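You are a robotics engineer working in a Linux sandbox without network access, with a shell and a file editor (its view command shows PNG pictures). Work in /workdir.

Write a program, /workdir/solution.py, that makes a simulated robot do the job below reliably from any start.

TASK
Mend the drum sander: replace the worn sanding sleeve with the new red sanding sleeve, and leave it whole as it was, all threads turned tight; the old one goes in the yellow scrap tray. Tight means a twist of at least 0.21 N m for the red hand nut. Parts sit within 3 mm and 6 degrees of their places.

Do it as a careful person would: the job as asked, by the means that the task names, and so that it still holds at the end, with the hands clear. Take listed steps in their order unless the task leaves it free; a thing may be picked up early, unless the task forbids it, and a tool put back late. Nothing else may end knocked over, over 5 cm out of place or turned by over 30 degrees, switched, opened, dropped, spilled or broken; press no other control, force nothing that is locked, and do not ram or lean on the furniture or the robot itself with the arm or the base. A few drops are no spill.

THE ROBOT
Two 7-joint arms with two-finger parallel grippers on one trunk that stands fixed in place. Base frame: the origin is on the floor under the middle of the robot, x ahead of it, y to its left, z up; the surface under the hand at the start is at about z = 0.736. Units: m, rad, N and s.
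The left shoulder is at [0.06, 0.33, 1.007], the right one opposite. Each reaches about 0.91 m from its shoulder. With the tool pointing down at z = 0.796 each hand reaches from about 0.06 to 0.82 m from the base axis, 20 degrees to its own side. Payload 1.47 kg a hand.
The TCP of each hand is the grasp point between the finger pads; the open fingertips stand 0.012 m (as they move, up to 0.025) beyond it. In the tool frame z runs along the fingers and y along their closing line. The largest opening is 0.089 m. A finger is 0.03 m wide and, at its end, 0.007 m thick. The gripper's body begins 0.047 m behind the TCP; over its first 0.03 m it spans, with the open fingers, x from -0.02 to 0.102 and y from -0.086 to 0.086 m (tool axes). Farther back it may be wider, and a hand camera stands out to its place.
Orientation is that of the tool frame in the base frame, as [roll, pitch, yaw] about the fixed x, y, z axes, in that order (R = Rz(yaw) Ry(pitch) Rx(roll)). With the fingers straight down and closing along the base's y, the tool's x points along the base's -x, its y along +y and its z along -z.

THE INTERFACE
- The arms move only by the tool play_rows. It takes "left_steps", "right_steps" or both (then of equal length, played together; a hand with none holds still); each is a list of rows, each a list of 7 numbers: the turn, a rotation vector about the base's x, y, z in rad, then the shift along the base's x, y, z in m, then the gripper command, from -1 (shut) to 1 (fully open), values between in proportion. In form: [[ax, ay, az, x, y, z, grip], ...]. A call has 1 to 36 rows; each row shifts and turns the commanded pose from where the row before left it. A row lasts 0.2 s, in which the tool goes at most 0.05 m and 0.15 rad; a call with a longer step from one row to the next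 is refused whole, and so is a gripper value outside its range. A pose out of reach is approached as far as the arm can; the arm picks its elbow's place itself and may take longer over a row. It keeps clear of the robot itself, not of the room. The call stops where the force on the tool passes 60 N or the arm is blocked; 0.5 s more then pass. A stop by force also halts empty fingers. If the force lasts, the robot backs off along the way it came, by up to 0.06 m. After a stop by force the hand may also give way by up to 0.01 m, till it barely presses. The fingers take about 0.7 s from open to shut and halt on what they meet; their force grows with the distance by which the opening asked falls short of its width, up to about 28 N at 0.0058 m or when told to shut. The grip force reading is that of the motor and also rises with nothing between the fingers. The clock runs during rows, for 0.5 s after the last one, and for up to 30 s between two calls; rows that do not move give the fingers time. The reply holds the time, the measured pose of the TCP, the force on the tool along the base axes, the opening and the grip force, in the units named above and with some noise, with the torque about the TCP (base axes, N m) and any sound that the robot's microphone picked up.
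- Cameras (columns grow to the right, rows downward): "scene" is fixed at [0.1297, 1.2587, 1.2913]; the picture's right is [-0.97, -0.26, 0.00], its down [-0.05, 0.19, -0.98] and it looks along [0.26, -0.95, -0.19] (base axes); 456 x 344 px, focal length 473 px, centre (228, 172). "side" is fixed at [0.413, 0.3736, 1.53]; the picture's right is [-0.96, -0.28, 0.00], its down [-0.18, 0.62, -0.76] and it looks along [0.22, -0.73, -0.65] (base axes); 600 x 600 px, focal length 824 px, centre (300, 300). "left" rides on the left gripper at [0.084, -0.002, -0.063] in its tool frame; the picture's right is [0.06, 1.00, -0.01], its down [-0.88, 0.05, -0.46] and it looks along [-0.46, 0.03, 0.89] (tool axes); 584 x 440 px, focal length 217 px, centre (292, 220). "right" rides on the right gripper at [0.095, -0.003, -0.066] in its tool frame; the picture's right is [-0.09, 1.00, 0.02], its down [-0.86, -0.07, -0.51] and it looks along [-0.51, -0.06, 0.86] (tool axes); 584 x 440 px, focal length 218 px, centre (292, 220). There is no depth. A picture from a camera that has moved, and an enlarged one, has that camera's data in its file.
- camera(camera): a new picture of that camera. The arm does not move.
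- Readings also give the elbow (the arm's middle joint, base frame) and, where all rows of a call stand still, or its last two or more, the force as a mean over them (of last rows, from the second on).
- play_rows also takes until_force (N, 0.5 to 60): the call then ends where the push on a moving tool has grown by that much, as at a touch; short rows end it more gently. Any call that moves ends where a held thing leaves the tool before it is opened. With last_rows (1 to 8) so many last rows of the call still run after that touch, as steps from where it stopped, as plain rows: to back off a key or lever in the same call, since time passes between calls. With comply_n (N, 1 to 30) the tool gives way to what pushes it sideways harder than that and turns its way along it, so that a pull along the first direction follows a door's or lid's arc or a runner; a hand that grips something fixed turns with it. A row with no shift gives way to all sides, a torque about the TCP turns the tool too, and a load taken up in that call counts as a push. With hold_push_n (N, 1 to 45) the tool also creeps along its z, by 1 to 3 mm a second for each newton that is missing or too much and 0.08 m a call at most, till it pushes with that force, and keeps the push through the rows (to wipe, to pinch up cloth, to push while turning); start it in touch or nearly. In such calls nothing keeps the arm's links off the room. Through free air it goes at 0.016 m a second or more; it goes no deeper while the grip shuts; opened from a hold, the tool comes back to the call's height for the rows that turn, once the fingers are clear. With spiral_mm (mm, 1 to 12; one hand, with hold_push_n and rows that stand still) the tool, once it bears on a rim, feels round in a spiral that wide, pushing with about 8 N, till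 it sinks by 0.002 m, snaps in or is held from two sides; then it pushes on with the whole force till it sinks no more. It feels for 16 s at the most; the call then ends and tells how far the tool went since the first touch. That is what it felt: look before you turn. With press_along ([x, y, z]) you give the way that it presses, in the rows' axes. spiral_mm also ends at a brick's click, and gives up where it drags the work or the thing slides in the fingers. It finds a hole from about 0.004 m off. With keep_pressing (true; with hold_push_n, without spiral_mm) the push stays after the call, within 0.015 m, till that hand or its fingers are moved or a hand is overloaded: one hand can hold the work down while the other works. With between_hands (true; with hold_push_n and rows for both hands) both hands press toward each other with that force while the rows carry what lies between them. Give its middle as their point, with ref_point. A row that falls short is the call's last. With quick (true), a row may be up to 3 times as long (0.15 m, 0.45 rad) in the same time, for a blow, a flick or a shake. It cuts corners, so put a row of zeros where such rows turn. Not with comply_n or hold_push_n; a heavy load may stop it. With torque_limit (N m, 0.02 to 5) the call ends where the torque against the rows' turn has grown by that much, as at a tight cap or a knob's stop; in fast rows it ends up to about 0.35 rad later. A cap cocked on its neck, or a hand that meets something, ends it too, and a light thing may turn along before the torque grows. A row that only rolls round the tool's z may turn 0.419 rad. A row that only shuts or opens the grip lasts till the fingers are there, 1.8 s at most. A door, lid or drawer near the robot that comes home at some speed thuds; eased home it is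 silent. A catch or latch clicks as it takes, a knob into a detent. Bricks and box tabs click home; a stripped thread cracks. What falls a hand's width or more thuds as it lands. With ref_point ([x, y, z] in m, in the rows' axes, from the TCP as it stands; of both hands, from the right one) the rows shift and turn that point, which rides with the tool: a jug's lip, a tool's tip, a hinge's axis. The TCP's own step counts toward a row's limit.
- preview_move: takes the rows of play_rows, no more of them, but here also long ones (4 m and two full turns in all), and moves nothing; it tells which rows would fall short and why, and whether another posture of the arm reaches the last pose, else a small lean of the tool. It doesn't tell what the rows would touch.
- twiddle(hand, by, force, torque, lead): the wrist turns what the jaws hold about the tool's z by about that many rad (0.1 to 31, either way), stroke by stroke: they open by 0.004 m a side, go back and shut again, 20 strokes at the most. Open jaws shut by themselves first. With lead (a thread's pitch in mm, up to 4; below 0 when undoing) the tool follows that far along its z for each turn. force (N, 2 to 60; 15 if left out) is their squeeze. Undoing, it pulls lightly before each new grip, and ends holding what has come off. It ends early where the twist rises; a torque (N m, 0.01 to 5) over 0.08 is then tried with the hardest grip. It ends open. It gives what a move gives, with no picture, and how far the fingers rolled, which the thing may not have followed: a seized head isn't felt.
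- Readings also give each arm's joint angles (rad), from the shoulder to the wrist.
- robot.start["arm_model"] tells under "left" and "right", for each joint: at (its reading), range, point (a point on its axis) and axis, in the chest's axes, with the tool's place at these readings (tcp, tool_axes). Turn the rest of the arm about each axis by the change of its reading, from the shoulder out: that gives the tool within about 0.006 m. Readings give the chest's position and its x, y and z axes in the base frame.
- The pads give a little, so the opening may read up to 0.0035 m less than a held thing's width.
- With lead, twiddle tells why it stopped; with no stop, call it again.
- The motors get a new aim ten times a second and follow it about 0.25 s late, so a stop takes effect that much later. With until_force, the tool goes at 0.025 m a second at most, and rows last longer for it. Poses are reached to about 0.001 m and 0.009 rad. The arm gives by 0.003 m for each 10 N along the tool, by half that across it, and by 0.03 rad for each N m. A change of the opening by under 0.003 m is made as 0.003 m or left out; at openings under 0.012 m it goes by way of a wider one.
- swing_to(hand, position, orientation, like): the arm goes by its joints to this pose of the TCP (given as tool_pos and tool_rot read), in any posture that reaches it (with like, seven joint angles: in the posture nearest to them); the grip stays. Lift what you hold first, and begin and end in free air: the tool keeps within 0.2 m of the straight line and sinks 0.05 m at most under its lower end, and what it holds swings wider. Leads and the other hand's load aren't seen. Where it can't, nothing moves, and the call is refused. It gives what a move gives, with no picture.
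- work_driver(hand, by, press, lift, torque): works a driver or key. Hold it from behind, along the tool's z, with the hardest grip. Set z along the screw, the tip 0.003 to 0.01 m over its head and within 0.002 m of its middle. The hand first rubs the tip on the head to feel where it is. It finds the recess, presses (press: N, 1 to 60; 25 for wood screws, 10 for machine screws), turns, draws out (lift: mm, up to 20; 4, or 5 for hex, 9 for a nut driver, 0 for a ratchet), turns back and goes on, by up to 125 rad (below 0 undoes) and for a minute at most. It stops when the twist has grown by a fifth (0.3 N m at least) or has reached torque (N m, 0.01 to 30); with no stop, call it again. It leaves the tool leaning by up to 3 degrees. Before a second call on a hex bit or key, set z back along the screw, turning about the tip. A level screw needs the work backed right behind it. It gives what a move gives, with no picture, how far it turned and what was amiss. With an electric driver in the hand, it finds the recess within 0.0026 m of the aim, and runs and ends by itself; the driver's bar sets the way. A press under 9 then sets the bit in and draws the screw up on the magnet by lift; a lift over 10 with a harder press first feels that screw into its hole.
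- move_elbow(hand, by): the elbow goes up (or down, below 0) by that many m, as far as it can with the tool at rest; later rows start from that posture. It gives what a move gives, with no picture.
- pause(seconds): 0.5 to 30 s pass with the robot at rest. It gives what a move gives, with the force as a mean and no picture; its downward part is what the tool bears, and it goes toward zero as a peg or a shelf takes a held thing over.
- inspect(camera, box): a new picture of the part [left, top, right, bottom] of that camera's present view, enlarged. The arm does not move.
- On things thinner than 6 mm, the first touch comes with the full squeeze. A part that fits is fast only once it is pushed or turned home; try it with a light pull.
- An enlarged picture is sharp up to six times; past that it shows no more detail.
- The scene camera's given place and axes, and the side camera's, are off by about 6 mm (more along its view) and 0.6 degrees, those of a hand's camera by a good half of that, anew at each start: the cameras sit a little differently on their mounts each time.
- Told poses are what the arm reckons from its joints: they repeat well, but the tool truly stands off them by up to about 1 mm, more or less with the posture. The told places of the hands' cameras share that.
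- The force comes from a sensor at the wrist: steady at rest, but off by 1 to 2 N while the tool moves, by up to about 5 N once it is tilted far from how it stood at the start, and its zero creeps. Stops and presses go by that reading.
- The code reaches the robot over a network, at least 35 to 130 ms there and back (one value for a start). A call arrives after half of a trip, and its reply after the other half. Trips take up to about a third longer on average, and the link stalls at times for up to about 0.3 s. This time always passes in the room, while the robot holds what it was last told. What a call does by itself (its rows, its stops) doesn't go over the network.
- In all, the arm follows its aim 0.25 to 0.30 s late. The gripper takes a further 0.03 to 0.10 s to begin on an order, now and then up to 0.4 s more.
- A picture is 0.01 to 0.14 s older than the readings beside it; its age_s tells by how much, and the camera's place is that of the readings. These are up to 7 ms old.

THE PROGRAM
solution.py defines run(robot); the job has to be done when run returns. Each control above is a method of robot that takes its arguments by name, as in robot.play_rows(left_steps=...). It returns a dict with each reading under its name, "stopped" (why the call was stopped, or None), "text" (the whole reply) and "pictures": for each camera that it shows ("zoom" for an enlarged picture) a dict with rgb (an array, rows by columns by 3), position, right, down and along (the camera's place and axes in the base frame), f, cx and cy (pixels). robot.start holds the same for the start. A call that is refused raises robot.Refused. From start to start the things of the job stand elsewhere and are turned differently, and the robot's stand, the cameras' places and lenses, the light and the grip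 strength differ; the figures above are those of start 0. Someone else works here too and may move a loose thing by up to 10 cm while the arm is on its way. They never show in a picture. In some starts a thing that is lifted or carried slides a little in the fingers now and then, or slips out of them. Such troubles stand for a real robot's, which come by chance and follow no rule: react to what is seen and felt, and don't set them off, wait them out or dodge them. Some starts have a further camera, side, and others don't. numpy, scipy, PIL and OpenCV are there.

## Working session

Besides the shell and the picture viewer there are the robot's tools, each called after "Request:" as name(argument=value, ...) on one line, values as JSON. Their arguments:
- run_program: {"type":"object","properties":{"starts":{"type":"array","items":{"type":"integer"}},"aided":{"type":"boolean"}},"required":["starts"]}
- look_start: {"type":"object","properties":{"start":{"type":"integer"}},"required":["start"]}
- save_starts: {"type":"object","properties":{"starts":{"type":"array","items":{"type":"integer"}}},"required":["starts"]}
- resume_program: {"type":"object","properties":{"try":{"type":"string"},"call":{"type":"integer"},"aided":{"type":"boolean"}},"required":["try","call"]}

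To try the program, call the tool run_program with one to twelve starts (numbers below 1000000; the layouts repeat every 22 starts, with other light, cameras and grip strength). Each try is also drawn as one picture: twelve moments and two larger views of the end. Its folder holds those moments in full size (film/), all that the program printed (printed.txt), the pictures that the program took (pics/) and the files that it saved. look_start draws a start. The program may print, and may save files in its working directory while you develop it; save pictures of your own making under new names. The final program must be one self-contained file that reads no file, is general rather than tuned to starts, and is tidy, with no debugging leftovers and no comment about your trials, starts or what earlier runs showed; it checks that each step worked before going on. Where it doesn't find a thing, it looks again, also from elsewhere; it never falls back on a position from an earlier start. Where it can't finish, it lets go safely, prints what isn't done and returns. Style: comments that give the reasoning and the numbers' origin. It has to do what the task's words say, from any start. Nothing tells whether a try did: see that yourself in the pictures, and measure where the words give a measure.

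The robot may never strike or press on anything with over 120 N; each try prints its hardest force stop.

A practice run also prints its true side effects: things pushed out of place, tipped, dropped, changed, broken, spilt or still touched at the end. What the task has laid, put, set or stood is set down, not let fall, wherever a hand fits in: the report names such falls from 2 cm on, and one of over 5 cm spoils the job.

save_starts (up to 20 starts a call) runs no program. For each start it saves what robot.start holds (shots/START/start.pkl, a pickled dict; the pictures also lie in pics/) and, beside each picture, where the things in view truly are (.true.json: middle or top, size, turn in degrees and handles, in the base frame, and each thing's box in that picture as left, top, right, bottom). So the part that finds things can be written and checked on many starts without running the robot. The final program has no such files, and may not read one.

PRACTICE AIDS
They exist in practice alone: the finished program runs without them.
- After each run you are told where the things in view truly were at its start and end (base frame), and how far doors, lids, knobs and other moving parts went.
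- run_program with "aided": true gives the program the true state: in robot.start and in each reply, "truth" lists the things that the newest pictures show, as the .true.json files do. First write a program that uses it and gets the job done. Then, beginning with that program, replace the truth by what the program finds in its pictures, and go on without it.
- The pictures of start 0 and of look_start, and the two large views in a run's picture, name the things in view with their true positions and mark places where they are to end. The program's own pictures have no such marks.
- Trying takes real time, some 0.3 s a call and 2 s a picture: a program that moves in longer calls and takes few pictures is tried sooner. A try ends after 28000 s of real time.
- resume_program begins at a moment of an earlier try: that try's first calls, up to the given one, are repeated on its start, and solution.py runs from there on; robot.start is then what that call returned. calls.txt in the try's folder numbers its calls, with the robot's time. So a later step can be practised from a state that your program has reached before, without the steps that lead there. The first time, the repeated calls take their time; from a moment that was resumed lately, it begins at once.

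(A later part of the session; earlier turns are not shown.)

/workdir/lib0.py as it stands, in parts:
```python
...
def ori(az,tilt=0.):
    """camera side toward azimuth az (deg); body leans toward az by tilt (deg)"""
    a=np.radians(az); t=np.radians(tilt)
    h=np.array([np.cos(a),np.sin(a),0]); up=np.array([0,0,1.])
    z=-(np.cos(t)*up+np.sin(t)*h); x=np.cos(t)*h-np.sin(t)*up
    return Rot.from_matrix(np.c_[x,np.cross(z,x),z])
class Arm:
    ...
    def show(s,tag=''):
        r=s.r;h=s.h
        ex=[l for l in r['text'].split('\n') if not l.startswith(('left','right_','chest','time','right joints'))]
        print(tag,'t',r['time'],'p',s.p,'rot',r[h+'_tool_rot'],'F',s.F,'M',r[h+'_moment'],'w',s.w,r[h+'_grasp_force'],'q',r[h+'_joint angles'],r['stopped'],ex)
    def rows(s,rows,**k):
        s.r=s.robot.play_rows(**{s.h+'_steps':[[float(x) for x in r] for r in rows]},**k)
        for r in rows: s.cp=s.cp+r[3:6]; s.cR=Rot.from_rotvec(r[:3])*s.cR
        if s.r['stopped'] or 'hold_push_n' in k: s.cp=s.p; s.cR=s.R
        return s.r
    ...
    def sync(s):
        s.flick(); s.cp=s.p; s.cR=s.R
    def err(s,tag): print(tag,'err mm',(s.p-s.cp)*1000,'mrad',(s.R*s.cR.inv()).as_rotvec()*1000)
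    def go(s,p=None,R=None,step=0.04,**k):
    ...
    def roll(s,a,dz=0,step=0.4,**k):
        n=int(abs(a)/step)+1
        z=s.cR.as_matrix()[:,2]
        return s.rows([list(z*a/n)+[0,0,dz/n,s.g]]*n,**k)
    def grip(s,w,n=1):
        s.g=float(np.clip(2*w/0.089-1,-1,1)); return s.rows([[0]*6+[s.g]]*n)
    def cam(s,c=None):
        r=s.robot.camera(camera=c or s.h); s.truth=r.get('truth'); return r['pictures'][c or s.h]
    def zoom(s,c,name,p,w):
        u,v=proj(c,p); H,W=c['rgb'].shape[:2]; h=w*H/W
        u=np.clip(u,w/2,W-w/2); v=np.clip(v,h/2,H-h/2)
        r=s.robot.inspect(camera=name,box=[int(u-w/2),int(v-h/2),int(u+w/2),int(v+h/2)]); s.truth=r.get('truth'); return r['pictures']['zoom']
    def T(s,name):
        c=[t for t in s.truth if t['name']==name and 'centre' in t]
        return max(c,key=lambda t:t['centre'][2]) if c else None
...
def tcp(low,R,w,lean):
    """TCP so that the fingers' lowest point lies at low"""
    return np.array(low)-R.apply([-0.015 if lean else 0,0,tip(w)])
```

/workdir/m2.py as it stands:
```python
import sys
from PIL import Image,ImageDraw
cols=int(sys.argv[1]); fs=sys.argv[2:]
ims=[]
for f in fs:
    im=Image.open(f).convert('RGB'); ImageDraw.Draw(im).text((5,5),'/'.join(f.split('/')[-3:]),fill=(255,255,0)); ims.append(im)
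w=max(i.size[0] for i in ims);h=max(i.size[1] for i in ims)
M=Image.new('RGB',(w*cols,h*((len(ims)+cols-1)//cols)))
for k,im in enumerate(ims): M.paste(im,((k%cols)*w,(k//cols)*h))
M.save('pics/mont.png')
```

```bash
cd /workdir; cat runs/007_start0/printed.txt | head -42 | tr -s ' '
```

```text
go [-0.1 0.1 0.6] [-2. 4. 2.] | [-0.7 0.2 0.2] [1. 2. 2.] | 
[ 0.1 -0.1 0.4] [-0.8 0.3 -0.2] [1. 2. 2.] | [-0.9 0.3 0.7] [1. 2. 3.] | [-0.9 0.2 0.8] [1. 2. 2.] | 
[ 0.1 -0.3 0.2] [-0.6 -0.8 0.4] [1. 2. 2.] | [-0.6 -0.7 0.3] [1. 2. 2.] | [-0.6 -0.7 0.4] [1. 2. 2.] | 
[ 0.3 0.2 -0.2] [-0. -0.5 0.6] [1. 2. 3.] | [-0. -0.5 0.6] [1. 2. 2.] | [-0. -0.5 0.6] [1. 2. 2.] | 
[-0.4 -0.2 0. ] [-0.7 -0.6 0.7] [1. 2. 2.] | [-0.6 -0.6 0.6] [1. 2. 2.] | [-0.7 -0.6 0.6] [1. 2. 2.] | 
[-0.4 -0. -0.2] [-0.3 -0.6 0.8] [1. 2. 2.] | [-0.3 -0.6 0.8] [1. 2. 3.] | [-0.3 -0.6 0.8] [1. 2. 2.] | 
[-0.3 -0.2 -0.1] [-0. -0.4 1. ] [1. 2. 2.] | [-0. -0.4 1. ] [1. 2. 2.] | [-0. -0.4 1. ] [1. 2. 2.] | 
[ 0.4 1.1 -0.1] [-0.8 -0.5 -0.1] [1. 2. 3.] | [-0.7 -0.6 -0.1] [1. 2. 2.] | [-0.7 -0.6 -0.1] [1. 2. 2.] | 
[ 1.1 -0.5 0.3] [-0.6 -0.5 0.4] [1. 2. 3.] | [-0.6 -0.3 0.3] [1. 2. 3.] | [-0.6 -0.4 0.3] [1. 2. 2.] | 
[ 0.9 0.1 -0.8] [-0.4 -0.6 0.1] [1. 2. 3.] | [-0.4 -0.6 0.2] [1. 2. 2.] | [-0.4 -0.6 0.1] [1. 2. 3.] | 
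[-1.1 -0.5 0.3] [-0.9 -0.1 0.3] [1. 2. 2.] | [-0.7 -0. 0.6] [1. 2. 3.] | [-0.7 -0. 0.6] [1. 2. 3.] | 
[-1.2 -0.2 -0.2] [-0.6 -0.2 0.6] [1. 2. 2.] | [-0.6 -0.2 0.4] [1. 2. 2.] | [-0.6 -0.2 0.5] [1. 2. 2.] | 
[1. 0.4 0.6] [-0.6 -0.1 -0. ] [1. 2. 2.] | [-0.6 -0.1 0.3] [1. 2. 2.] | [-0.6 -0.1 0.2] [1. 2. 2.] | 
[-1.6 -0.3 1.9] [ 0. -0.1 0.3] [1. 2. 2.] | [0.1 0. 0.4] [1. 2. 3.] | [ 0.1 -0.1 0.4] [1. 2. 3.] | 
[ 1.5 -1.3 1.5] [-0.7 0.3 0.4] [1. 2. 2.] | [-1. 0.2 0.3] [1. 2. 2.] | [-0.9 0.2 0.3] [1. 2. 2.] | 
[2.1 1.2 0.4] [-1.1 -0.5 0.1] [1. 2. 2.] | [-1. -0.3 0.1] [1. 2. 2.] | [-1. -0.3 0.1] [1. 2. 2.] | 
[-0.3 1.5 2. ] [-0.5 0.4 0.3] [1. 2. 3.] | [-0.5 0.3 0.2] [1. 2. 2.] | [-0.5 0.3 0.2] [1. 2. 2.] | 
[2. 1.5 0.4] [-0.6 0.4 -0. ] [1. 2. 3.] | [-0.7 0.3 -0.1] [1. 2. 2.] | [-0.7 0.3 -0.1] [1. 2. 3.] | 
[-2.2 -0. 1.2] [-0.5 0. -0.3] [1. 2. 2.] | [-0.3 0.1 0.1] [1. 2. 3.] | [-0.3 0.1 0.1] [1. 2. 2.] | 
[-4.6 1.4 1.5] [-1.1 -0.9 0.1] [1. 2. 2.] | [-1.1 -0.5 -0.1] [1. 2. 3.] | [-1.1 -0.6 -0.1] [1. 2. 3.] | 
[ 2.3 -3.9 -2.2] [-1.2 -0.1 -0.1] [1. 2. 3.] | [-1.3 -0.2 0.2] [1. 2. 2.] | [-1.3 -0.2 0.2] [1. 2. 2.] | 
[-1. -2.7 4.1] [-0.9 0.5 0.7] [1. 2. 3.] | [-0.9 0.6 0.4] [1. 2. 2.] | [-0.9 0.6 0.4] [1. 2. 3.] | 
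[-3.8 2.5 -2. ] [-0.7 -0.1 -0.1] [-2. 2. 2.] | [-0.8 0.1 -0.1] [1. 2. 2.] | [-0.8 0.1 -0.1] [1. 2. 2.] | 
[3.7 3.1 1.5] [-1.3 0.2 -0.3] [1. 2. 3.] | [-1.2 0.1 -0.2] [1. 2. 3.] | [-1.2 0.1 -0.3] [1. 2. 3.] | 
[-4.8 0.1 1.5] [-0.4 -0.5 0.1] [-2. 2. 2.] | [-0.3 -0.1 0.2] [1. 2. 3.] | [-0.3 -0.1 0.2] [1. 2. 3.] | 
[ 9.3 -5.7 16.8] [-0.7 -1.1 0.8] [1. 2. 2.] | [-0.8 -0.7 0.4] [1. 2. 2.] | [-0.8 -0.7 0.4] [1. 2. 3.] | 
[-15.1 -7.6 10.7] [-0.7 0. 0.2] [1. 2. 3.] | [-0.8 -0.1 0. ] [1. 2. 2.] | [-0.8 -0.1 0. ] [1. 2. 2.] | 
[ 0.5 19.9 1.9] [-0.3 -0.9 1.1] [-2. 2. 2.] | [-1. -0.1 0.1] [1. 2. 2.] | [-0.9 -0.1 0.1] [1. 2. 3.] | 
[ -9.6 -5.7 -16.6] [-0.3 -0.7 0.7] [1. 2. 2.] | [-0.2 -0.2 0.6] [1. 2. 3.] | [-0.2 -0.2 0.6] [1. 2. 3.] | 
[-16.6 8.2 7.6] [-0.5 -0.1 -0.1] [1. 2. 2.] | [-0.4 0.2 0.2] [1. 2. 3.] | [-0.4 0.2 0.2] [1. 2. 2.] | 
[11.5 -6.7 15. ] [-0.7 -0.2 -0.2] [1. 2. 3.] | [-0.9 -0.3 -0.1] [1. 2. 2.] | [-0.9 -0.3 -0.2] [1. 2. 3.] | 
dn [-0.9 -0.4 -0. ] [1. 2. 3.] | [-0.8 -0.5 0.1] [1. 2. 2.] | 
dn [-0.8 0.3 0.4] [1. 2. 3.] | [-0.8 0.2 0.6] [1. 2. 2.] | 
dn [-0.8 0.1 0.3] [1. 2. 3.] | [-0.7 -0.1 0.4] [1. 2. 2.] | 
dn [-0.7 0.2 0.7] [1. 2. 3.] | [-0.6 0. 0.9] [1. 2. 2.] | 
dn [-0.6 0. 0.6] [1. 2. 3.] | [-0.6 0. 0.6] [1. 2. 2.] | 
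dn [-0.4 -0.3 1.4] [1. 2. 2.] | [-0.5 -0.2 0.6] [1. 2. 3.] | 
upf [-0.6 -0.3 0.9] [1. 2. 2.] | [-0.7 -0.1 0.6] [1. 2. 2.] | 
upf [-0.7 -0.4 0.2] [1. 2. 2.] | [-0.8 -0.2 0.1] [1. 2. 2.] | 
upf [-0.7 0. 0.8] [1. 2. 2.] | [-0.7 0.1 0.6] [1. 2. 2.] | 
upf [-0.7 -0.1 0.5] [1. 2. 2.] | [-0.7 -0.1 0.2] [1. 2. 2.] | 
 t 135.8 p [0.4188 0.0295 0.9002] rot [3.138, 0.004, 0.002] F [-0.6 0. -0.6] M [-0.02, -0.08, 0.0] w 0.0887 0.1 q [-0.368, 0.634, 1.353, 1.951, -0.688, 1.143, 1.264] None []
```

```bash
cd /workdir
sed -i "s/if s.r\['stopped'\] or 'hold_push_n' in k:/if s.r['stopped'] or 'hold_push_n' in k or np.linalg.norm(s.cp-s.p)>0.003:/; s/r\['stopped'\],ex)/[e[:110] for e in ex])/; s/'rot',r\[h+'_tool_rot'\],//" lib0.py
cat lib0.py > solution.py; cat >> solution.py <<'E'
def run(robot):
    a=Arm(robot); a.g=-1; side=a.cam('side')
    l=Arm(robot,'left'); l.go([0.3,0.4,1.2])
    X,Y,Z=0.677,-0.186,0.7363
    a.go(a.cp+[0,0,0.03],step=0.005); a.sync()
    def held(n):
        c=a.cam(); a.zoom(c,'right',a.p+a.R.apply([0,0,0.02]),200); print(a.T(n))
    def park(xy,R,zlow,w,lean,n):
        p=tcp([*xy,zlow],R,w,lean)
        a.go([p[0],p[1],a.cp[2]],R)
        a.go(p+[0,0,0.012])
        a.go(p-[0,0,0.006],step=0.002,until_force=2); a.show('touch'); print('dz',a.p[2]-p[2])
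        a.grip(w+0.014); a.go(a.cp+[0,0,0.03],step=0.01); held(n)
        a.go([a.cp[0],a.cp[1],0.98])
    held('red hand nut')
    park([0.50,-0.08],ori(30),Z+0.003,0.039,0,'red hand nut')
    for n,w,zl,zf,xy,R,lean in [('thick washer',.034,.8878,.887,[0.50,-0.0],ori(30),0),('small brush wheel',.036,.8745,.853,[0.40,-0.08],ori(30),0),('brass spacer',.026,.843,.833,[0.42,0.03],ori(30),0),
          ('steel flange',.057,.8255,.825,[0.56,-0.33],ori(-30,-40),1),('worn sanding sleeve',.054,.802,.766-0.004,[0.651,-0.459],ori(-30,-50),1)]:
        print('=====',n)
        p=tcp([X,Y,zl],R,w,lean); a.grip(w+0.014)
        a.go([p[0],p[1],0.96],R); held(n)
        a.go(p,step=0.005,until_force=4); a.show('down'); a.err('down')
        a.grip(0); a.show('shut'); held(n)
        if lean: a.zoom(side,'side',[X,Y,0.88],260)
        a.go(p+[0,0,0.925-zf],step=0.005,until_force=20); a.show('up'); held(n)
        if a.r['stopped']: return
        park(xy,R,Z+zl-zf,w,lean,n)
    a.zoom(side,'side',[X,Y,0.86],160)
    a.zoom(side,'side',[X,Y,0.89],100)
    print([(t['name'],t.get('centre'),t['size']) for t in a.truth])
E
```

```text
(no output)
```

Request:
resume_program(try="005_start0", call=32, aided=true)

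```text
start 0: the program ran to its end; ended at 325 s after 113 calls; force stops 0; side effects: none; picture: runs/008_start0/film.png
truly, at the start (base frame, m): steel flange middle [0.677, -0.186, 0.762], turned -91.0 degrees; steel flange middle [0.677, -0.186, 0.829], turned -91.0 degrees; small brush wheel middle [0.677, -0.186, 0.87], turned -91.0 degrees; thick washer middle [0.677, -0.186, 0.889], turned -91.0 degrees; red sanding sleeve middle [0.508, -0.224, 0.766], turned -111.0 degrees; red hand nut middle [0.677, -0.186, 0.907], turned -129.0 degrees; worn sanding sleeve middle [0.677, -0.186, 0.795], turned -91.0 degrees; yellow scrap tray top [0.651, -0.459, 0.74], turned -93.0 degrees
truly, at the end (base frame, m): steel flange middle [0.677, -0.185, 0.762], turned -90.0 degrees; rubber drum middle [0.677, -0.186, 0.796], turned -87.0 degrees; steel flange middle [0.561, -0.329, 0.74], turned -90.0 degrees; brass spacer middle [0.42, 0.03, 0.746], turned -92.0 degrees; small brush wheel middle [0.4, -0.08, 0.753], turned -93.0 degrees; thick washer middle [0.499, 0.001, 0.739], turned -92.0 degrees; red sanding sleeve middle [0.508, -0.224, 0.766], turned -111.0 degrees; red hand nut middle [0.501, -0.079, 0.747], turned 90.0 degrees; worn sanding sleeve middle [0.651, -0.458, 0.77], turned -87.0 degrees; yellow scrap tray top [0.651, -0.459, 0.74], turned -93.0 degrees; yellow scrap tray middle [0.651, -0.459, 0.751], turned -93.0 degrees; leaflet middle [0.902, -0.325, 0.867], turned -92.0 degrees
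.0] w 0.0571 27.8 q [0.141, 0.367, -0.103, 2.309, -1.97, 0.353, 2.468] ['stopped in row 9 (right hand): the force on the tool changed by as much as was asked; the commanded pose now l']
dz 0.0008637695856126282
{'name': 'steel flange', 'centre': [0.677, -0.186, 0.762], 'size': [0.057, 0.057, 0.008], 'yaw': -91.0, 'tilt': 0, 'foot_top_z': [0.758, 0.766]}
===== worn sanding sleeve
{'name': 'worn sanding sleeve', 'centre': [0.677, -0.186, 0.795], 'size': [0.054, 0.054, 0.058], 'yaw': -91.0, 'tilt': 0, 'foot_top_z': [0.766, 0.824]}
down t 303.1 p [ 0.6706 -0.1817  0.8276] F [-0.1  0.4  0.2] M [-0.02, 0.01, -0.04] w 0.0677 0.1 q [0.379, 0.532, 0.0, 1.916, -1.496, 0.648, 2.161] []
down err mm [-0.1919  0.7158  0.0038] mrad [-1.0542  0.221  -0.6214]
shut t 304.7 p [ 0.6704 -0.1826  0.8279] F [-0.1  0.3  0.2] M [-0.04, 0.04, -0.05] w 0.0524 26.8 q [0.377, 0.531, 0.0, 1.918, -1.496, 0.648, 2.159] []
{'name': 'worn sanding sleeve', 'centre': [0.677, -0.186, 0.795], 'size': [0.054, 0.054, 0.058], 'yaw': -91.0, 'tilt': 0, 'foot_top_z': [0.766, 0.825]}
up t 312.3 p [ 0.6703 -0.1828  0.9898] F [ 0.   0.4 -0.1] M [-0.04, 0.0, -0.04] w 0.0524 27.1 q [0.337, 0.241, 0.066, 1.908, -1.148, 0.75, 1.714] []
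{'name': 'worn sanding sleeve', 'centre': [0.677, -0.186, 0.958], 'size': [0.054, 0.054, 0.058], 'yaw': -91.0, 'tilt': 0, 'foot_top_z': [0.928, 0.987]}
touch t 319.3 p [ 0.6446 -0.4556  0.8033] F [0.1 0.4 0.9] M [-0.02, 0.03, -0.04] w 0.052 25.9 q [-0.113, 0.478, -0.093, 2.037, -2.313, 0.304, 2.583] ['stopped in row 8 (right hand): the force on the tool changed by as much as was asked; the commanded pose now l']
dz 0.001403838292421744
{'name': 'worn sanding sleeve', 'centre': [0.651, -0.458, 0.77], 'size': [0.054, 0.054, 0.058], 'yaw': -87.0, 'tilt': 0, 'foot_top_z': [0.74, 0.799]}
[('steel flange', [0.677, -0.185, 0.762], [0.057, 0.057, 0.008]), ('rubber drum', [0.677, -0.186, 0.796], [0.049, 0.049, 0.059]), ('steel flange', [0.561, -0.329, 0.74], [0.057, 0.057, 0.008]), ('small brush wheel', [0.4, -0.08, 0.753], [0.097, 0.097, 0.034]), ('thick washer', [0.499, 0.001, 0.739], [0.034, 0.034, 0.005]), ('red sanding sleeve', [0.508, -0.224, 0.766], [0.054, 0.054, 0.058]), ('red hand nut', [0.501, -0.079, 0.747], [0.044, 0.039, 0.022]), ('worn sanding sleeve', [0.651, -0.458, 0.77], [0.054, 0.054, 0.058]), ('yellow scrap tray', None, [0.117, 0.117]), ('yellow scrap tray', [0.651, -0.459, 0.751], [0.127, 0.127, 0.03]), ('leaflet', [0.902, -0.325, 0.867], [0.415, 0.19, 0.262])]
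```

```bash
cd /workdir; P=runs/008_start0/pics; ls $P/*_zoom.png | xargs -n1 basename | tr '\n' ' '; python3 m2.py 4 $(ls $P/*_zoom.png | tail -27 | sed -n '3p;4p;6p;7p;10p;12p;14p;16p;18p;19p;21p;24p;26p;27p'| head -16); python3 -c "
from PIL import Image
i=Image.open('pics/mont.png'); i.resize((i.size[0]*2//3,i.size[1]*2//3),Image.LANCZOS).save('pics/mont.png')"
```

```text
042_zoom.png 048_zoom.png 056_zoom.png 062_zoom.png 066_zoom.png 069_zoom.png 077_zoom.png 082_zoom.png 087_zoom.png 090_zoom.png 098_zoom.png 103_zoom.png 108_zoom.png 111_zoom.png 119_zoom.png 124_zoom.png 129_zoom.png 130_zoom.png 133_zoom.png 140_zoom.png 146_zoom.png 150_zoom.png 151_zoom.png 155_zoom.png 162_zoom.png 164_zoom.png 165_zoom.png 
```

View /workdir/pics/mont.png

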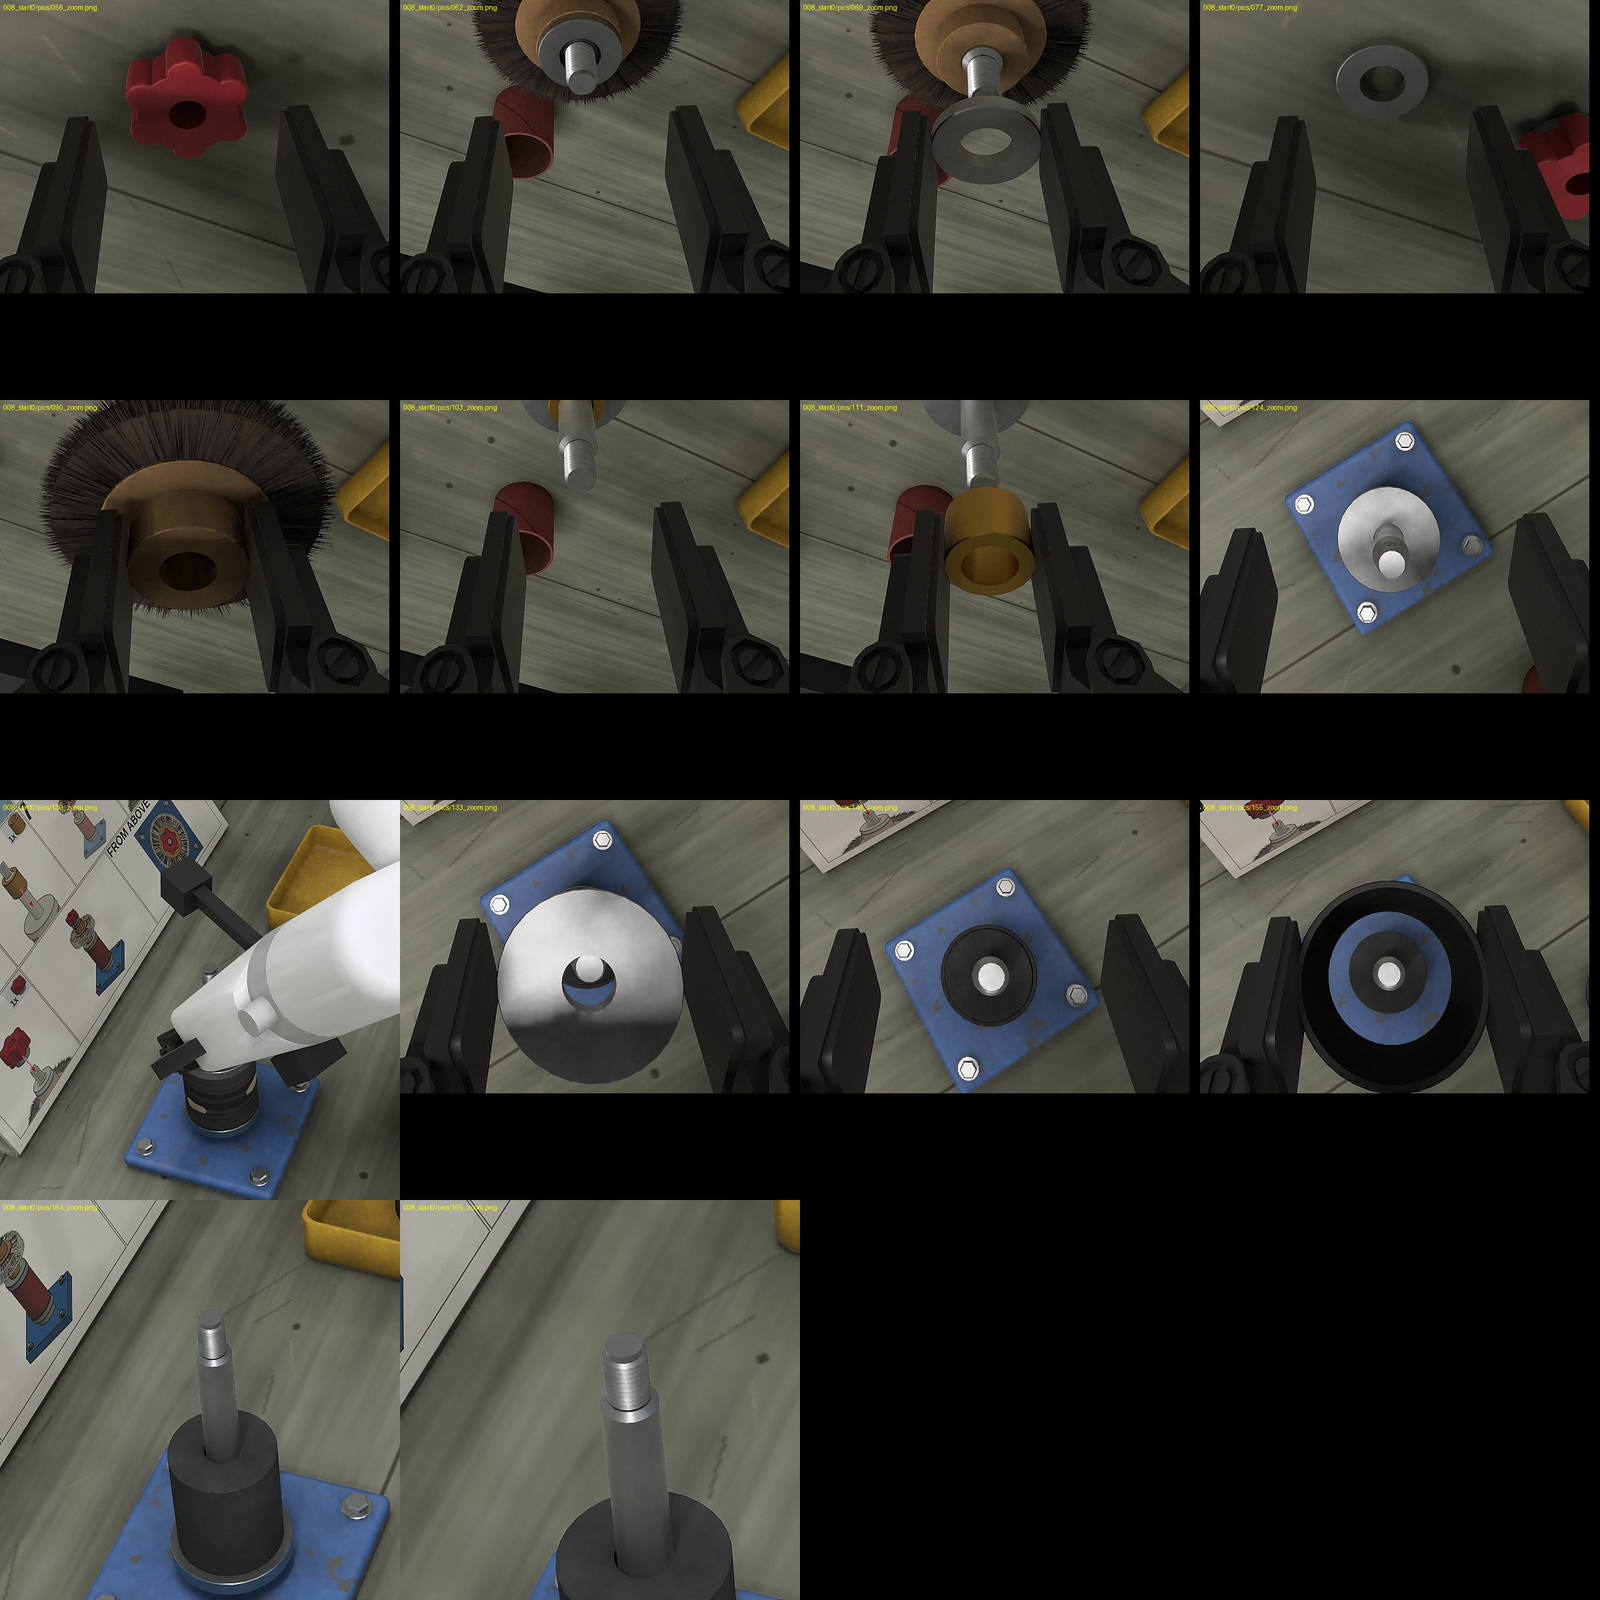

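```bash
cd /workdir
cat lib0.py > solution.py; cat >> solution.py <<'E'
def run(robot):
    a=Arm(robot); side=a.cam('side')
    X,Y,Z=0.677,-0.186,0.7363
    def held(n):
        c=a.cam(); a.zoom(c,'right',a.p+a.R.apply([0,0,0.02]),200); t=a.T(n); print(t and (t['centre'],t['tilt'],t['yaw'],t['foot_top_z']))
    for n,w,zl,zf,xy,R,lean in [('red sanding sleeve',.054,.802,.766,[0.508,-0.224],ori(-30,-50),1),('steel flange',.057,.826,.825,[0.561,-0.329],ori(-30,-40),1),('brass spacer',.026,.843,.833,[0.42,0.03],ori(30),0),
          ('small brush wheel',.036,.8745,.853,[0.40,-0.08],ori(30),0),('thick washer',.034,.888,.887,[0.499,0.001],ori(30),0),('red hand nut',.039,.897,.892,[0.501,-0.079],ori(30),0)]:
        print('=====',n)
        p=tcp([*xy,Z+zl-zf],R,w,lean); a.grip(w+0.014)
        a.go([p[0],p[1],0.98],R); a.go(p+[0,0,0.04]); held(n)
        a.go(p,step=0.005,until_force=4); a.show('down')
        a.grip(0); a.show('shut')
        q=tcp([X,Y,zl],R,w,lean); top=q[2]+0.92-zf
        a.go([p[0],p[1],top]); a.go([q[0],q[1],top]); held(n)
        a.go(q-[0,0,0.004],step=0.004,until_force=5); a.show('in'); print('dz',a.p[2]-q[2]); held(n)
        if 'nut' in n: break
        if a.p[2]-q[2]>0.004:
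            a.rows([[0]*6+[-1]]*4,hold_push_n=6,spiral_mm=3,press_along=[0,0,-1]); a.show('spiral'); print(a.r['text'][-400:]); held(n)
            a.go([a.p[0],a.p[1],q[2]-0.004],step=0.004,until_force=5); a.show('in'); print('dz',a.p[2]-q[2]); held(n)
        a.grip(w+0.014); a.go([q[0],q[1],0.98],step=0.02)
    a.rows([[0]*6+[-1]]*4,hold_push_n=5); a.show('push'); held(n)
    for i in range(4):
        a.r=robot.twiddle(hand='right',by=15,force=20,torque=0.35,lead=1.75); a.show('tw'); held(n)
        if a.r['stopped']: break
E
```

```text
(no output)
```

Request:
resume_program(try="008_start0", call=113, aided=true)

```text
start 0: the program ran to its end; ended at 650 s after 137 calls; force stops 0; side effects: the hand isn't clear of sp nut; picture: runs/009_start0/film.png
truly, at the start (base frame, m): steel flange middle [0.677, -0.186, 0.762], turned -91.0 degrees; steel flange middle [0.677, -0.186, 0.829], turned -91.0 degrees; small brush wheel middle [0.677, -0.186, 0.87], turned -91.0 degrees; thick washer middle [0.677, -0.186, 0.889], turned -91.0 degrees; red sanding sleeve middle [0.508, -0.224, 0.766], turned -111.0 degrees; red hand nut middle [0.677, -0.186, 0.907], turned -129.0 degrees; worn sanding sleeve middle [0.677, -0.186, 0.795], turned -91.0 degrees; yellow scrap tray top [0.651, -0.459, 0.74], turned -93.0 degrees
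truly, at the end (base frame, m): steel flange middle [0.676, -0.186, 0.762], turned -90.0 degrees; steel flange middle [0.676, -0.186, 0.829], turned -103.0 degrees; brass spacer middle [0.501, 0.064, 0.746], turned -92.0 degrees; small brush wheel middle [0.713, -0.327, 0.753], turned -168.0 degrees; red sanding sleeve middle [0.676, -0.17, 0.862], turned -154.0 degrees; red hand nut middle [0.677, -0.186, 0.903], turned -98.0 degrees; worn sanding sleeve middle [0.677, -0.186, 0.795], turned -90.0 degrees; yellow scrap tray top [0.651, -0.459, 0.74], turned -93.0 degrees; leaflet middle [0.902, -0.325, 0.867], turned -92.0 degrees; yellow scrap tray middle [0.651, -0.459, 0.751], turned -93.0 degrees
 since the first touch: [-0.0083, 0.0147, -0.0231]', 'stopped in row 4 (right hand): it sank and bears again, or is held from two sides; the commanded pose is now t']
: [0.2601, -0.2891, 1.2239]
right joints allow a turn about the tool's z of: [3.491, -3.142]
the right tool went since the first touch: [-0.0083, 0.0147, -0.0231]
chest position: [-0.0002, 0.0002, 1.007]
chest axes: [[1.0, 0.0, 0.0001], [0.0, 1.0, 0.0], [-0.0001, 0.0, 1.0]]
stopped in row 4 (right hand): it sank and bears again, or is held from two sides; the commanded pose is now the measured one
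([0.666, -0.148, 0.919], 3, -90.0, [0.916, 0.923])
in t 462.2 p [ 0.6656 -0.1484  0.9408] F [-0.5  0.7  1. ] M [-0.05, -0.04, 0.0] w 0.0337 28.1 q [0.155, 0.579, 0.192, 1.332, -0.11, 1.223, -0.201] ['stopped in row 3 (right hand): the force on the tool changed by as much as was asked; the commanded pose now l']
dz 0.028418794423394567
([0.666, -0.148, 0.919], 2, -90.0, [0.916, 0.922])
===== red hand nut
([0.501, -0.079, 0.747], 0, 90.0, [0.736, 0.758])
down t 472.1 p [ 0.5005 -0.0796  0.7652] F [-0.1  0.6  0.1] M [-0.08, -0.01, 0.0] w 0.0524 0.1 q [0.288, 0.454, 0.23, 2.089, -0.168, 0.62, 0.108] []
shut t 473.7 p [ 0.5005 -0.0795  0.7654] F [0.  0.6 0.2] M [-0.08, 0.0, 0.0] w 0.0391 27.3 q [0.288, 0.454, 0.23, 2.089, -0.168, 0.62, 0.108] []
None
in t 479.5 p [ 0.6764 -0.1869  0.9321] F [0.  0.7 0.5] M [-0.18, -0.04, 0.01] w 0.0391 27.7 q [0.112, 0.607, 0.168, 1.302, -0.101, 1.244, -0.241] ['stopped in row 7 (right hand): the force on the tool changed by as much as was asked; the commanded pose now l']
dz 0.011143780072676801
None
push t 481.3 p [ 0.6764 -0.1869  0.9321] F [-1.7  0.2  4.4] M [-0.17, 0.06, 0.01] w 0.0391 27.3 q [0.112, 0.609, 0.168, 1.302, -0.101, 1.244, -0.241] []
None
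tw t 536.2 p [ 0.6769 -0.186   0.9304] F [-0.3  0.6  0.2] M [-0.09, -0.05, 0.01] w 0.0585 0.1 q [0.408, 0.616, -0.26, 1.309, 0.159, 1.239, 2.053] ['fingers rolled: 14.992', 'strokes: 6']
None
tw t 598.9 p [ 0.6763 -0.1866  0.9269] F [-0.6  0.7 -0.1] M [-0.1, -0.08, -0.01] w 0.0585 0.1 q [0.333, 0.593, -0.147, 1.342, 0.087, 1.203, 1.379] ['fingers rolled: 14.992', 'strokes: 6']
([0.677, -0.186, 0.906], 0, 171.0, [0.895, 0.917])
tw t 649.5 p [ 0.6768 -0.1865  0.9249] F [0.  0.7 0.3] M [-0.11, 0.01, 0.0] w 0.0585 0.1 q [0.398, 0.607, -0.237, 1.335, 0.136, 1.208, 1.88] ['fingers rolled: 10.978', 'strokes: 6', 'stopped: the twist at the wrist rose to the torque asked for']
([0.677, -0.186, 0.903], 0, -98.0, [0.892, 0.914])
```

```bash
cd /workdir; cat runs/009_start0/printed.txt | sed -e 's/q \[[^]]*\]//' -e 's/(right hand): the force on the tool changed.*//' | tr -s ' '
```

```text
===== red sanding sleeve
([0.508, -0.224, 0.766], 0, -111.0, [0.736, 0.795])
down t 291.0 p [ 0.5021 -0.2206 0.798 ] F [-0.1 0.4 0.4] M [-0.01, 0.02, -0.03] w 0.068 0.0 []
shut t 292.6 p [ 0.5019 -0.2206 0.7982] F [-0.3 0.5 0.5] M [-0.02, 0.02, -0.03] w 0.052 27.5 []
([0.677, -0.186, 0.949], 0, -110.0, [0.92, 0.978])
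in t 302.0 p [ 0.6715 -0.1827 0.8952] F [-0.2 0.8 0.8] M [-0.06, 0.01, -0.06] w 0.052 27.3 ['stopped in row 25 
dz 0.06760383829242167
([0.678, -0.186, 0.863], 0, -110.0, [0.833, 0.892])
spiral t 319.5 p [ 0.6714 -0.1797 0.8952] F [0.1 0.4 5.8] M [-0.22, 0.03, -0.05] w 0.052 27.3 ['the right tool went since the first touch: [-0.0004, 0.0029, 0.0001]']
ht_gripper_width: 0.052
right_grasp_force: 27.3
right_joint angles: [0.391, 0.401, 0.0, 1.932, -1.347, 0.679, 1.99]
right_elbow: [0.2101, -0.2679, 1.256]
right joints allow a turn about the tool's z of: [1.047, -5.061]
the right tool went since the first touch: [-0.0004, 0.0029, 0.0001]
chest position: [-0.0003, 0.0001, 1.0071]
chest axes: [[1.0, 0.0, 0.0001], [0.0, 1.0, 0.0], [-0.0001, 0.0, 1.0]]
([0.678, -0.182, 0.863], 0, -111.0, [0.833, 0.892])
in t 320.9 p [ 0.6713 -0.1794 0.8952] F [-0.2 0.6 1. ] M [-0.07, 0.03, -0.06] w 0.052 27.4 ['stopped in row 3 
dz 0.06760383829242167
([0.678, -0.182, 0.863], 0, -111.0, [0.833, 0.892])
===== steel flange
([0.677, -0.186, 0.829], 0, -104.0, [0.825, 0.833])
down t 331.4 p [ 0.5577 -0.3283 0.7641] F [-0.1 0.4 0.3] M [-0.04, 0.02, -0.03] w 0.0711 0.1 []
shut t 332.8 p [ 0.5575 -0.3287 0.7641] F [-0.5 0.6 2.3] M [-0.08, 0.04, -0.06] w 0.0 23.0 []
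([0.677, -0.186, 0.829], 0, -104.0, [0.825, 0.833])
in t 339.1 p [ 0.6745 -0.1865 0.9372] F [-0.3 0.5 0.7] M [-0.07, 0.01, -0.04] w 0.0 23.0 ['stopped in row 5 
dz 0.08516376958561256
([0.677, -0.186, 0.829], 0, -104.0, [0.825, 0.833])
spiral t 356.6 p [ 0.676 -0.1807 0.9369] F [-2.4 -0.4 5.8] M [-0.11, 0.06, -0.06] w 0.0 22.7 ['the right tool went since the first touch: [0.0016, 0.0055, 0.0]']
]
right_gripper_width: 0.0
right_grasp_force: 22.7
right_joint angles: [0.307, 0.34, 0.052, 1.864, -0.941, 0.675, 1.553]
right_elbow: [0.199, -0.2831, 1.266]
right joints allow a turn about the tool's z of: [1.571, -4.712]
the right tool went since the first touch: [0.0016, 0.0055, 0.0]
chest position: [-0.0004, 0.0001, 1.0071]
chest axes: [[1.0, 0.0, 0.0002], [0.0, 1.0, 0.0], [-0.0002, 0.0, 1.0]]
([0.677, -0.186, 0.829], 0, -104.0, [0.825, 0.833])
in t 357.9 p [ 0.6759 -0.1806 0.937 ] F [-0.3 0.5 0.9] M [-0.08, 0.02, -0.06] w 0.0 22.5 ['stopped in row 3 
dz 0.08496376958561258
([0.677, -0.186, 0.829], 0, -104.0, [0.825, 0.833])
===== brass spacer
([0.501, 0.064, 0.746], 0, -92.0, [0.736, 0.756])
down t 369.8 p [0.4202 0.0318 0.7691] F [-0.3 0.6 0.1] M [-0.09, -0.03, 0.0] w 0.0401 0.0 []
shut t 371.1 p [0.4202 0.0319 0.7705] F [0. 0.6 0.1] M [-0.11, 0.0, 0.0] w 0.0 22.8 []
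([0.501, 0.064, 0.746], 0, -92.0, [0.736, 0.756])
in t 377.8 p [ 0.678 -0.1844 0.9331] F [-0.2 0.2 1. ] M [-0.05, 0.01, 0.0] w 0.0 22.6 ['stopped in row 8 
dz 0.06528210640402621
([0.501, 0.064, 0.746], 0, -92.0, [0.736, 0.756])
spiral t 395.2 p [ 0.6767 -0.1852 0.933 ] F [2. 0.9 6. ] M [-0.1, -0.01, 0.02] w 0.0 22.2 ['the right tool went since the first touch: [-0.0012, -0.0006, 0.0]']
ht_gripper_width: 0.0
right_grasp_force: 22.2
right_joint angles: [0.093, 0.599, 0.197, 1.321, -0.115, 1.223, -0.229]
right_elbow: [0.2661, -0.301, 1.2199]
right joints allow a turn about the tool's z of: [3.491, -3.142]
the right tool went since the first touch: [-0.0012, -0.0006, 0.0]
chest position: [-0.0003, 0.0001, 1.0071]
chest axes: [[1.0, 0.0, 0.0001], [0.0, 1.0, 0.0], [-0.0001, 0.0, 1.0]]
([0.501, 0.064, 0.746], 0, -92.0, [0.736, 0.756])
in t 396.6 p [ 0.6756 -0.1852 0.933 ] F [0. 0.4 1.2] M [-0.07, 0.01, 0.0] w 0.0 22.8 ['stopped in row 3 
dz 0.06518210640402622
([0.501, 0.064, 0.746], 0, -92.0, [0.736, 0.756])
===== small brush wheel
([0.4, -0.08, 0.753], 0, -100.0, [0.736, 0.77])
down t 407.1 p [ 0.3999 -0.0809 0.7825] F [-0.3 0.5 0.2] M [-0.08, -0.04, 0.01] w 0.05 0.0 []
shut t 408.1 p [ 0.3998 -0.0807 0.7825] F [-0.1 0.5 0.2] M [-0.1, -0.03, 0.02] w 0.0354 28.0 []
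([0.677, -0.186, 0.937], 0, -100.0, [0.92, 0.954])
in t 414.9 p [ 0.677 -0.1865 0.9372] F [ 0.1 0.5 -0.3] M [-0.08, -0.03, 0.01] w 0.0347 27.9 ['stopped in row 10 
dz 0.038474566205847105
([0.677, -0.186, 0.909], 0, -100.0, [0.892, 0.925])
spiral t 432.4 p [ 0.6777 -0.1837 0.934 ] F [-2. -2.4 5.2] M [-0.08, 0.07, 0.01] w 0.0343 27.8 ['the right tool went since the first touch: [0.0006, 0.0025, -0.0032]']
_gripper_width: 0.0343
right_grasp_force: 27.8
right_joint angles: [0.103, 0.616, 0.19, 1.288, -0.115, 1.253, -0.239]
right_elbow: [0.269, -0.298, 1.216]
right joints allow a turn about the tool's z of: [3.491, -2.967]
the right tool went since the first touch: [0.0006, 0.0025, -0.0032]
chest position: [-0.0004, 0.0001, 1.0071]
chest axes: [[1.0, 0.0, 0.0002], [0.0, 1.0, 0.0], [-0.0002, 0.0, 1.0]]
([0.677, -0.185, 0.91], 1, -109.0, [0.891, 0.928])
in t 433.8 p [ 0.678 -0.1827 0.9327] F [ 0.9 -1.2 1.5] M [-0.07, -0.03, 0.01] w 0.0343 27.0 ['stopped in row 2 
dz 0.033974566205847045
([0.676, -0.184, 0.908], 0, -106.0, [0.891, 0.925])
===== thick washer
([0.499, 0.001, 0.739], 0, -92.0, [0.736, 0.741])
down t 445.9 p [0.4981 0.0021 0.761 ] F [-0.2 0.5 0.4] M [-0.08, -0.02, 0.0] w 0.0469 0.1 []
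shut t 447.2 p [0.4982 0.0021 0.7611] F [-0.3 0.6 0.4] M [-0.09, -0.03, 0.0] w 0.0337 27.7 []
([0.672, -0.163, 0.94], 3, -91.0, [0.936, 0.944])
in t 452.5 p [ 0.6737 -0.1632 0.964 ] F [-2.8 3.2 4.6] M [-0.08, 0.08, -0.04] w 0.0337 27.6 ['stopped in row 3 
dz 0.051618794423394565
([0.674, -0.162, 0.942], 3, -91.0, [0.939, 0.946])
spiral t 460.8 p [ 0.6652 -0.1487 0.941 ] F [-1.7 1.6 1.2] M [-0.08, -0.04, -0.02] w 0.0337 27.4 ['the right tool went since the first touch: [-0.0083, 0.0147, -0.0231]', 'stopped in row 4 (right hand): it sank and bears again, or is held from two sides; the commanded pose is now t']
: [0.2601, -0.2891, 1.2239]
right joints allow a turn about the tool's z of: [3.491, -3.142]
the right tool went since the first touch: [-0.0083, 0.0147, -0.0231]
chest position: [-0.0002, 0.0002, 1.007]
chest axes: [[1.0, 0.0, 0.0001], [0.0, 1.0, 0.0], [-0.0001, 0.0, 1.0]]
stopped in row 4 (right hand): it sank and bears again, or is held from two sides; the commanded pose is now the measured one
([0.666, -0.148, 0.919], 3, -90.0, [0.916, 0.923])
in t 462.2 p [ 0.6656 -0.1484 0.9408] F [-0.5 0.7 1. ] M [-0.05, -0.04, 0.0] w 0.0337 28.1 ['stopped in row 3 
dz 0.028418794423394567
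([0.666, -0.148, 0.919], 2, -90.0, [0.916, 0.922])
===== red hand nut
([0.501, -0.079, 0.747], 0, 90.0, [0.736, 0.758])
down t 472.1 p [ 0.5005 -0.0796 0.7652] F [-0.1 0.6 0.1] M [-0.08, -0.01, 0.0] w 0.0524 0.1 []
shut t 473.7 p [ 0.5005 -0.0795 0.7654] F [0. 0.6 0.2] M [-0.08, 0.0, 0.0] w 0.0391 27.3 []
None
in t 479.5 p [ 0.6764 -0.1869 0.9321] F [0. 0.7 0.5] M [-0.18, -0.04, 0.01] w 0.0391 27.7 ['stopped in row 7 
dz 0.011143780072676801
None
push t 481.3 p [ 0.6764 -0.1869 0.9321] F [-1.7 0.2 4.4] M [-0.17, 0.06, 0.01] w 0.0391 27.3 []
None
tw t 536.2 p [ 0.6769 -0.186 0.9304] F [-0.3 0.6 0.2] M [-0.09, -0.05, 0.01] w 0.0585 0.1 ['fingers rolled: 14.992', 'strokes: 6']
None
tw t 598.9 p [ 0.6763 -0.1866 0.9269] F [-0.6 0.7 -0.1] M [-0.1, -0.08, -0.01] w 0.0585 0.1 ['fingers rolled: 14.992', 'strokes: 6']
([0.677, -0.186, 0.906], 0, 171.0, [0.895, 0.917])
tw t 649.5 p [ 0.6768 -0.1865 0.9249] F [0. 0.7 0.3] M [-0.11, 0.01, 0.0] w 0.0585 0.1 ['fingers rolled: 10.978', 'strokes: 6', 'stopped: the twist at the wrist rose to the torque asked for']
([0.677, -0.186, 0.903], 0, -98.0, [0.892, 0.914])
```

```bash
cd /workdir
cat lib0.py > solution.py; cat >> solution.py <<'E'
import pickle
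def run(robot):
    a=Arm(robot); nut=a.T('red hand nut'); c=np.array(nut['centre']); top=nut['foot_top_z'][1]
    l=Arm(robot,'left'); l.go([0.28,0.45,1.2])
    a.go([0.45,-0.33,1.15]); a.roll(np.pi)
    out=[]
    def shot(kind):
        p=a.cam(); p['p']=a.p; p['R']=a.R.as_matrix(); p['kind']=kind; p['truth']=a.truth; p['q']=a.r['right_joint angles']; out.append(p); return p
    R=ori(0,-25); cam=np.array([0.09,0,-0.065])
    for x,y in [(.52,-.48),(.60,-.48),(.60,-.30),(.52,-.30),(.52,-.12),(.60,-.12),(.60,.06),(.52,.06)]:
        a.go(np.array([x,y,1.2])-R.apply(cam),R); a.go(); shot('survey')
    d=c[:2]-[0.06,-0.33]; az0=np.degrees(np.arctan2(d[1],d[0])); d/=np.linalg.norm(d)
    for daz,lean in [(110,15),(40,15),(0,55),(-40,15),(-110,15)]:
        R=Rot.from_rotvec(np.radians(lean)*np.array([d[1],-d[0],0]))*ori(az0+daz)
        a.go([c[0]-0.02*d[0],c[1]-0.02*d[1],top+0.08],R); a.show(); a.go(); p=shot('near')
        z=a.zoom(p,'right',[c[0],c[1],top],110); z['kind']='zoom'; z['p']=a.p; z['R']=a.R.as_matrix(); out.append(z)
    pickle.dump(out,open('data.pkl','wb'))
E
```

```text
(no output)
```

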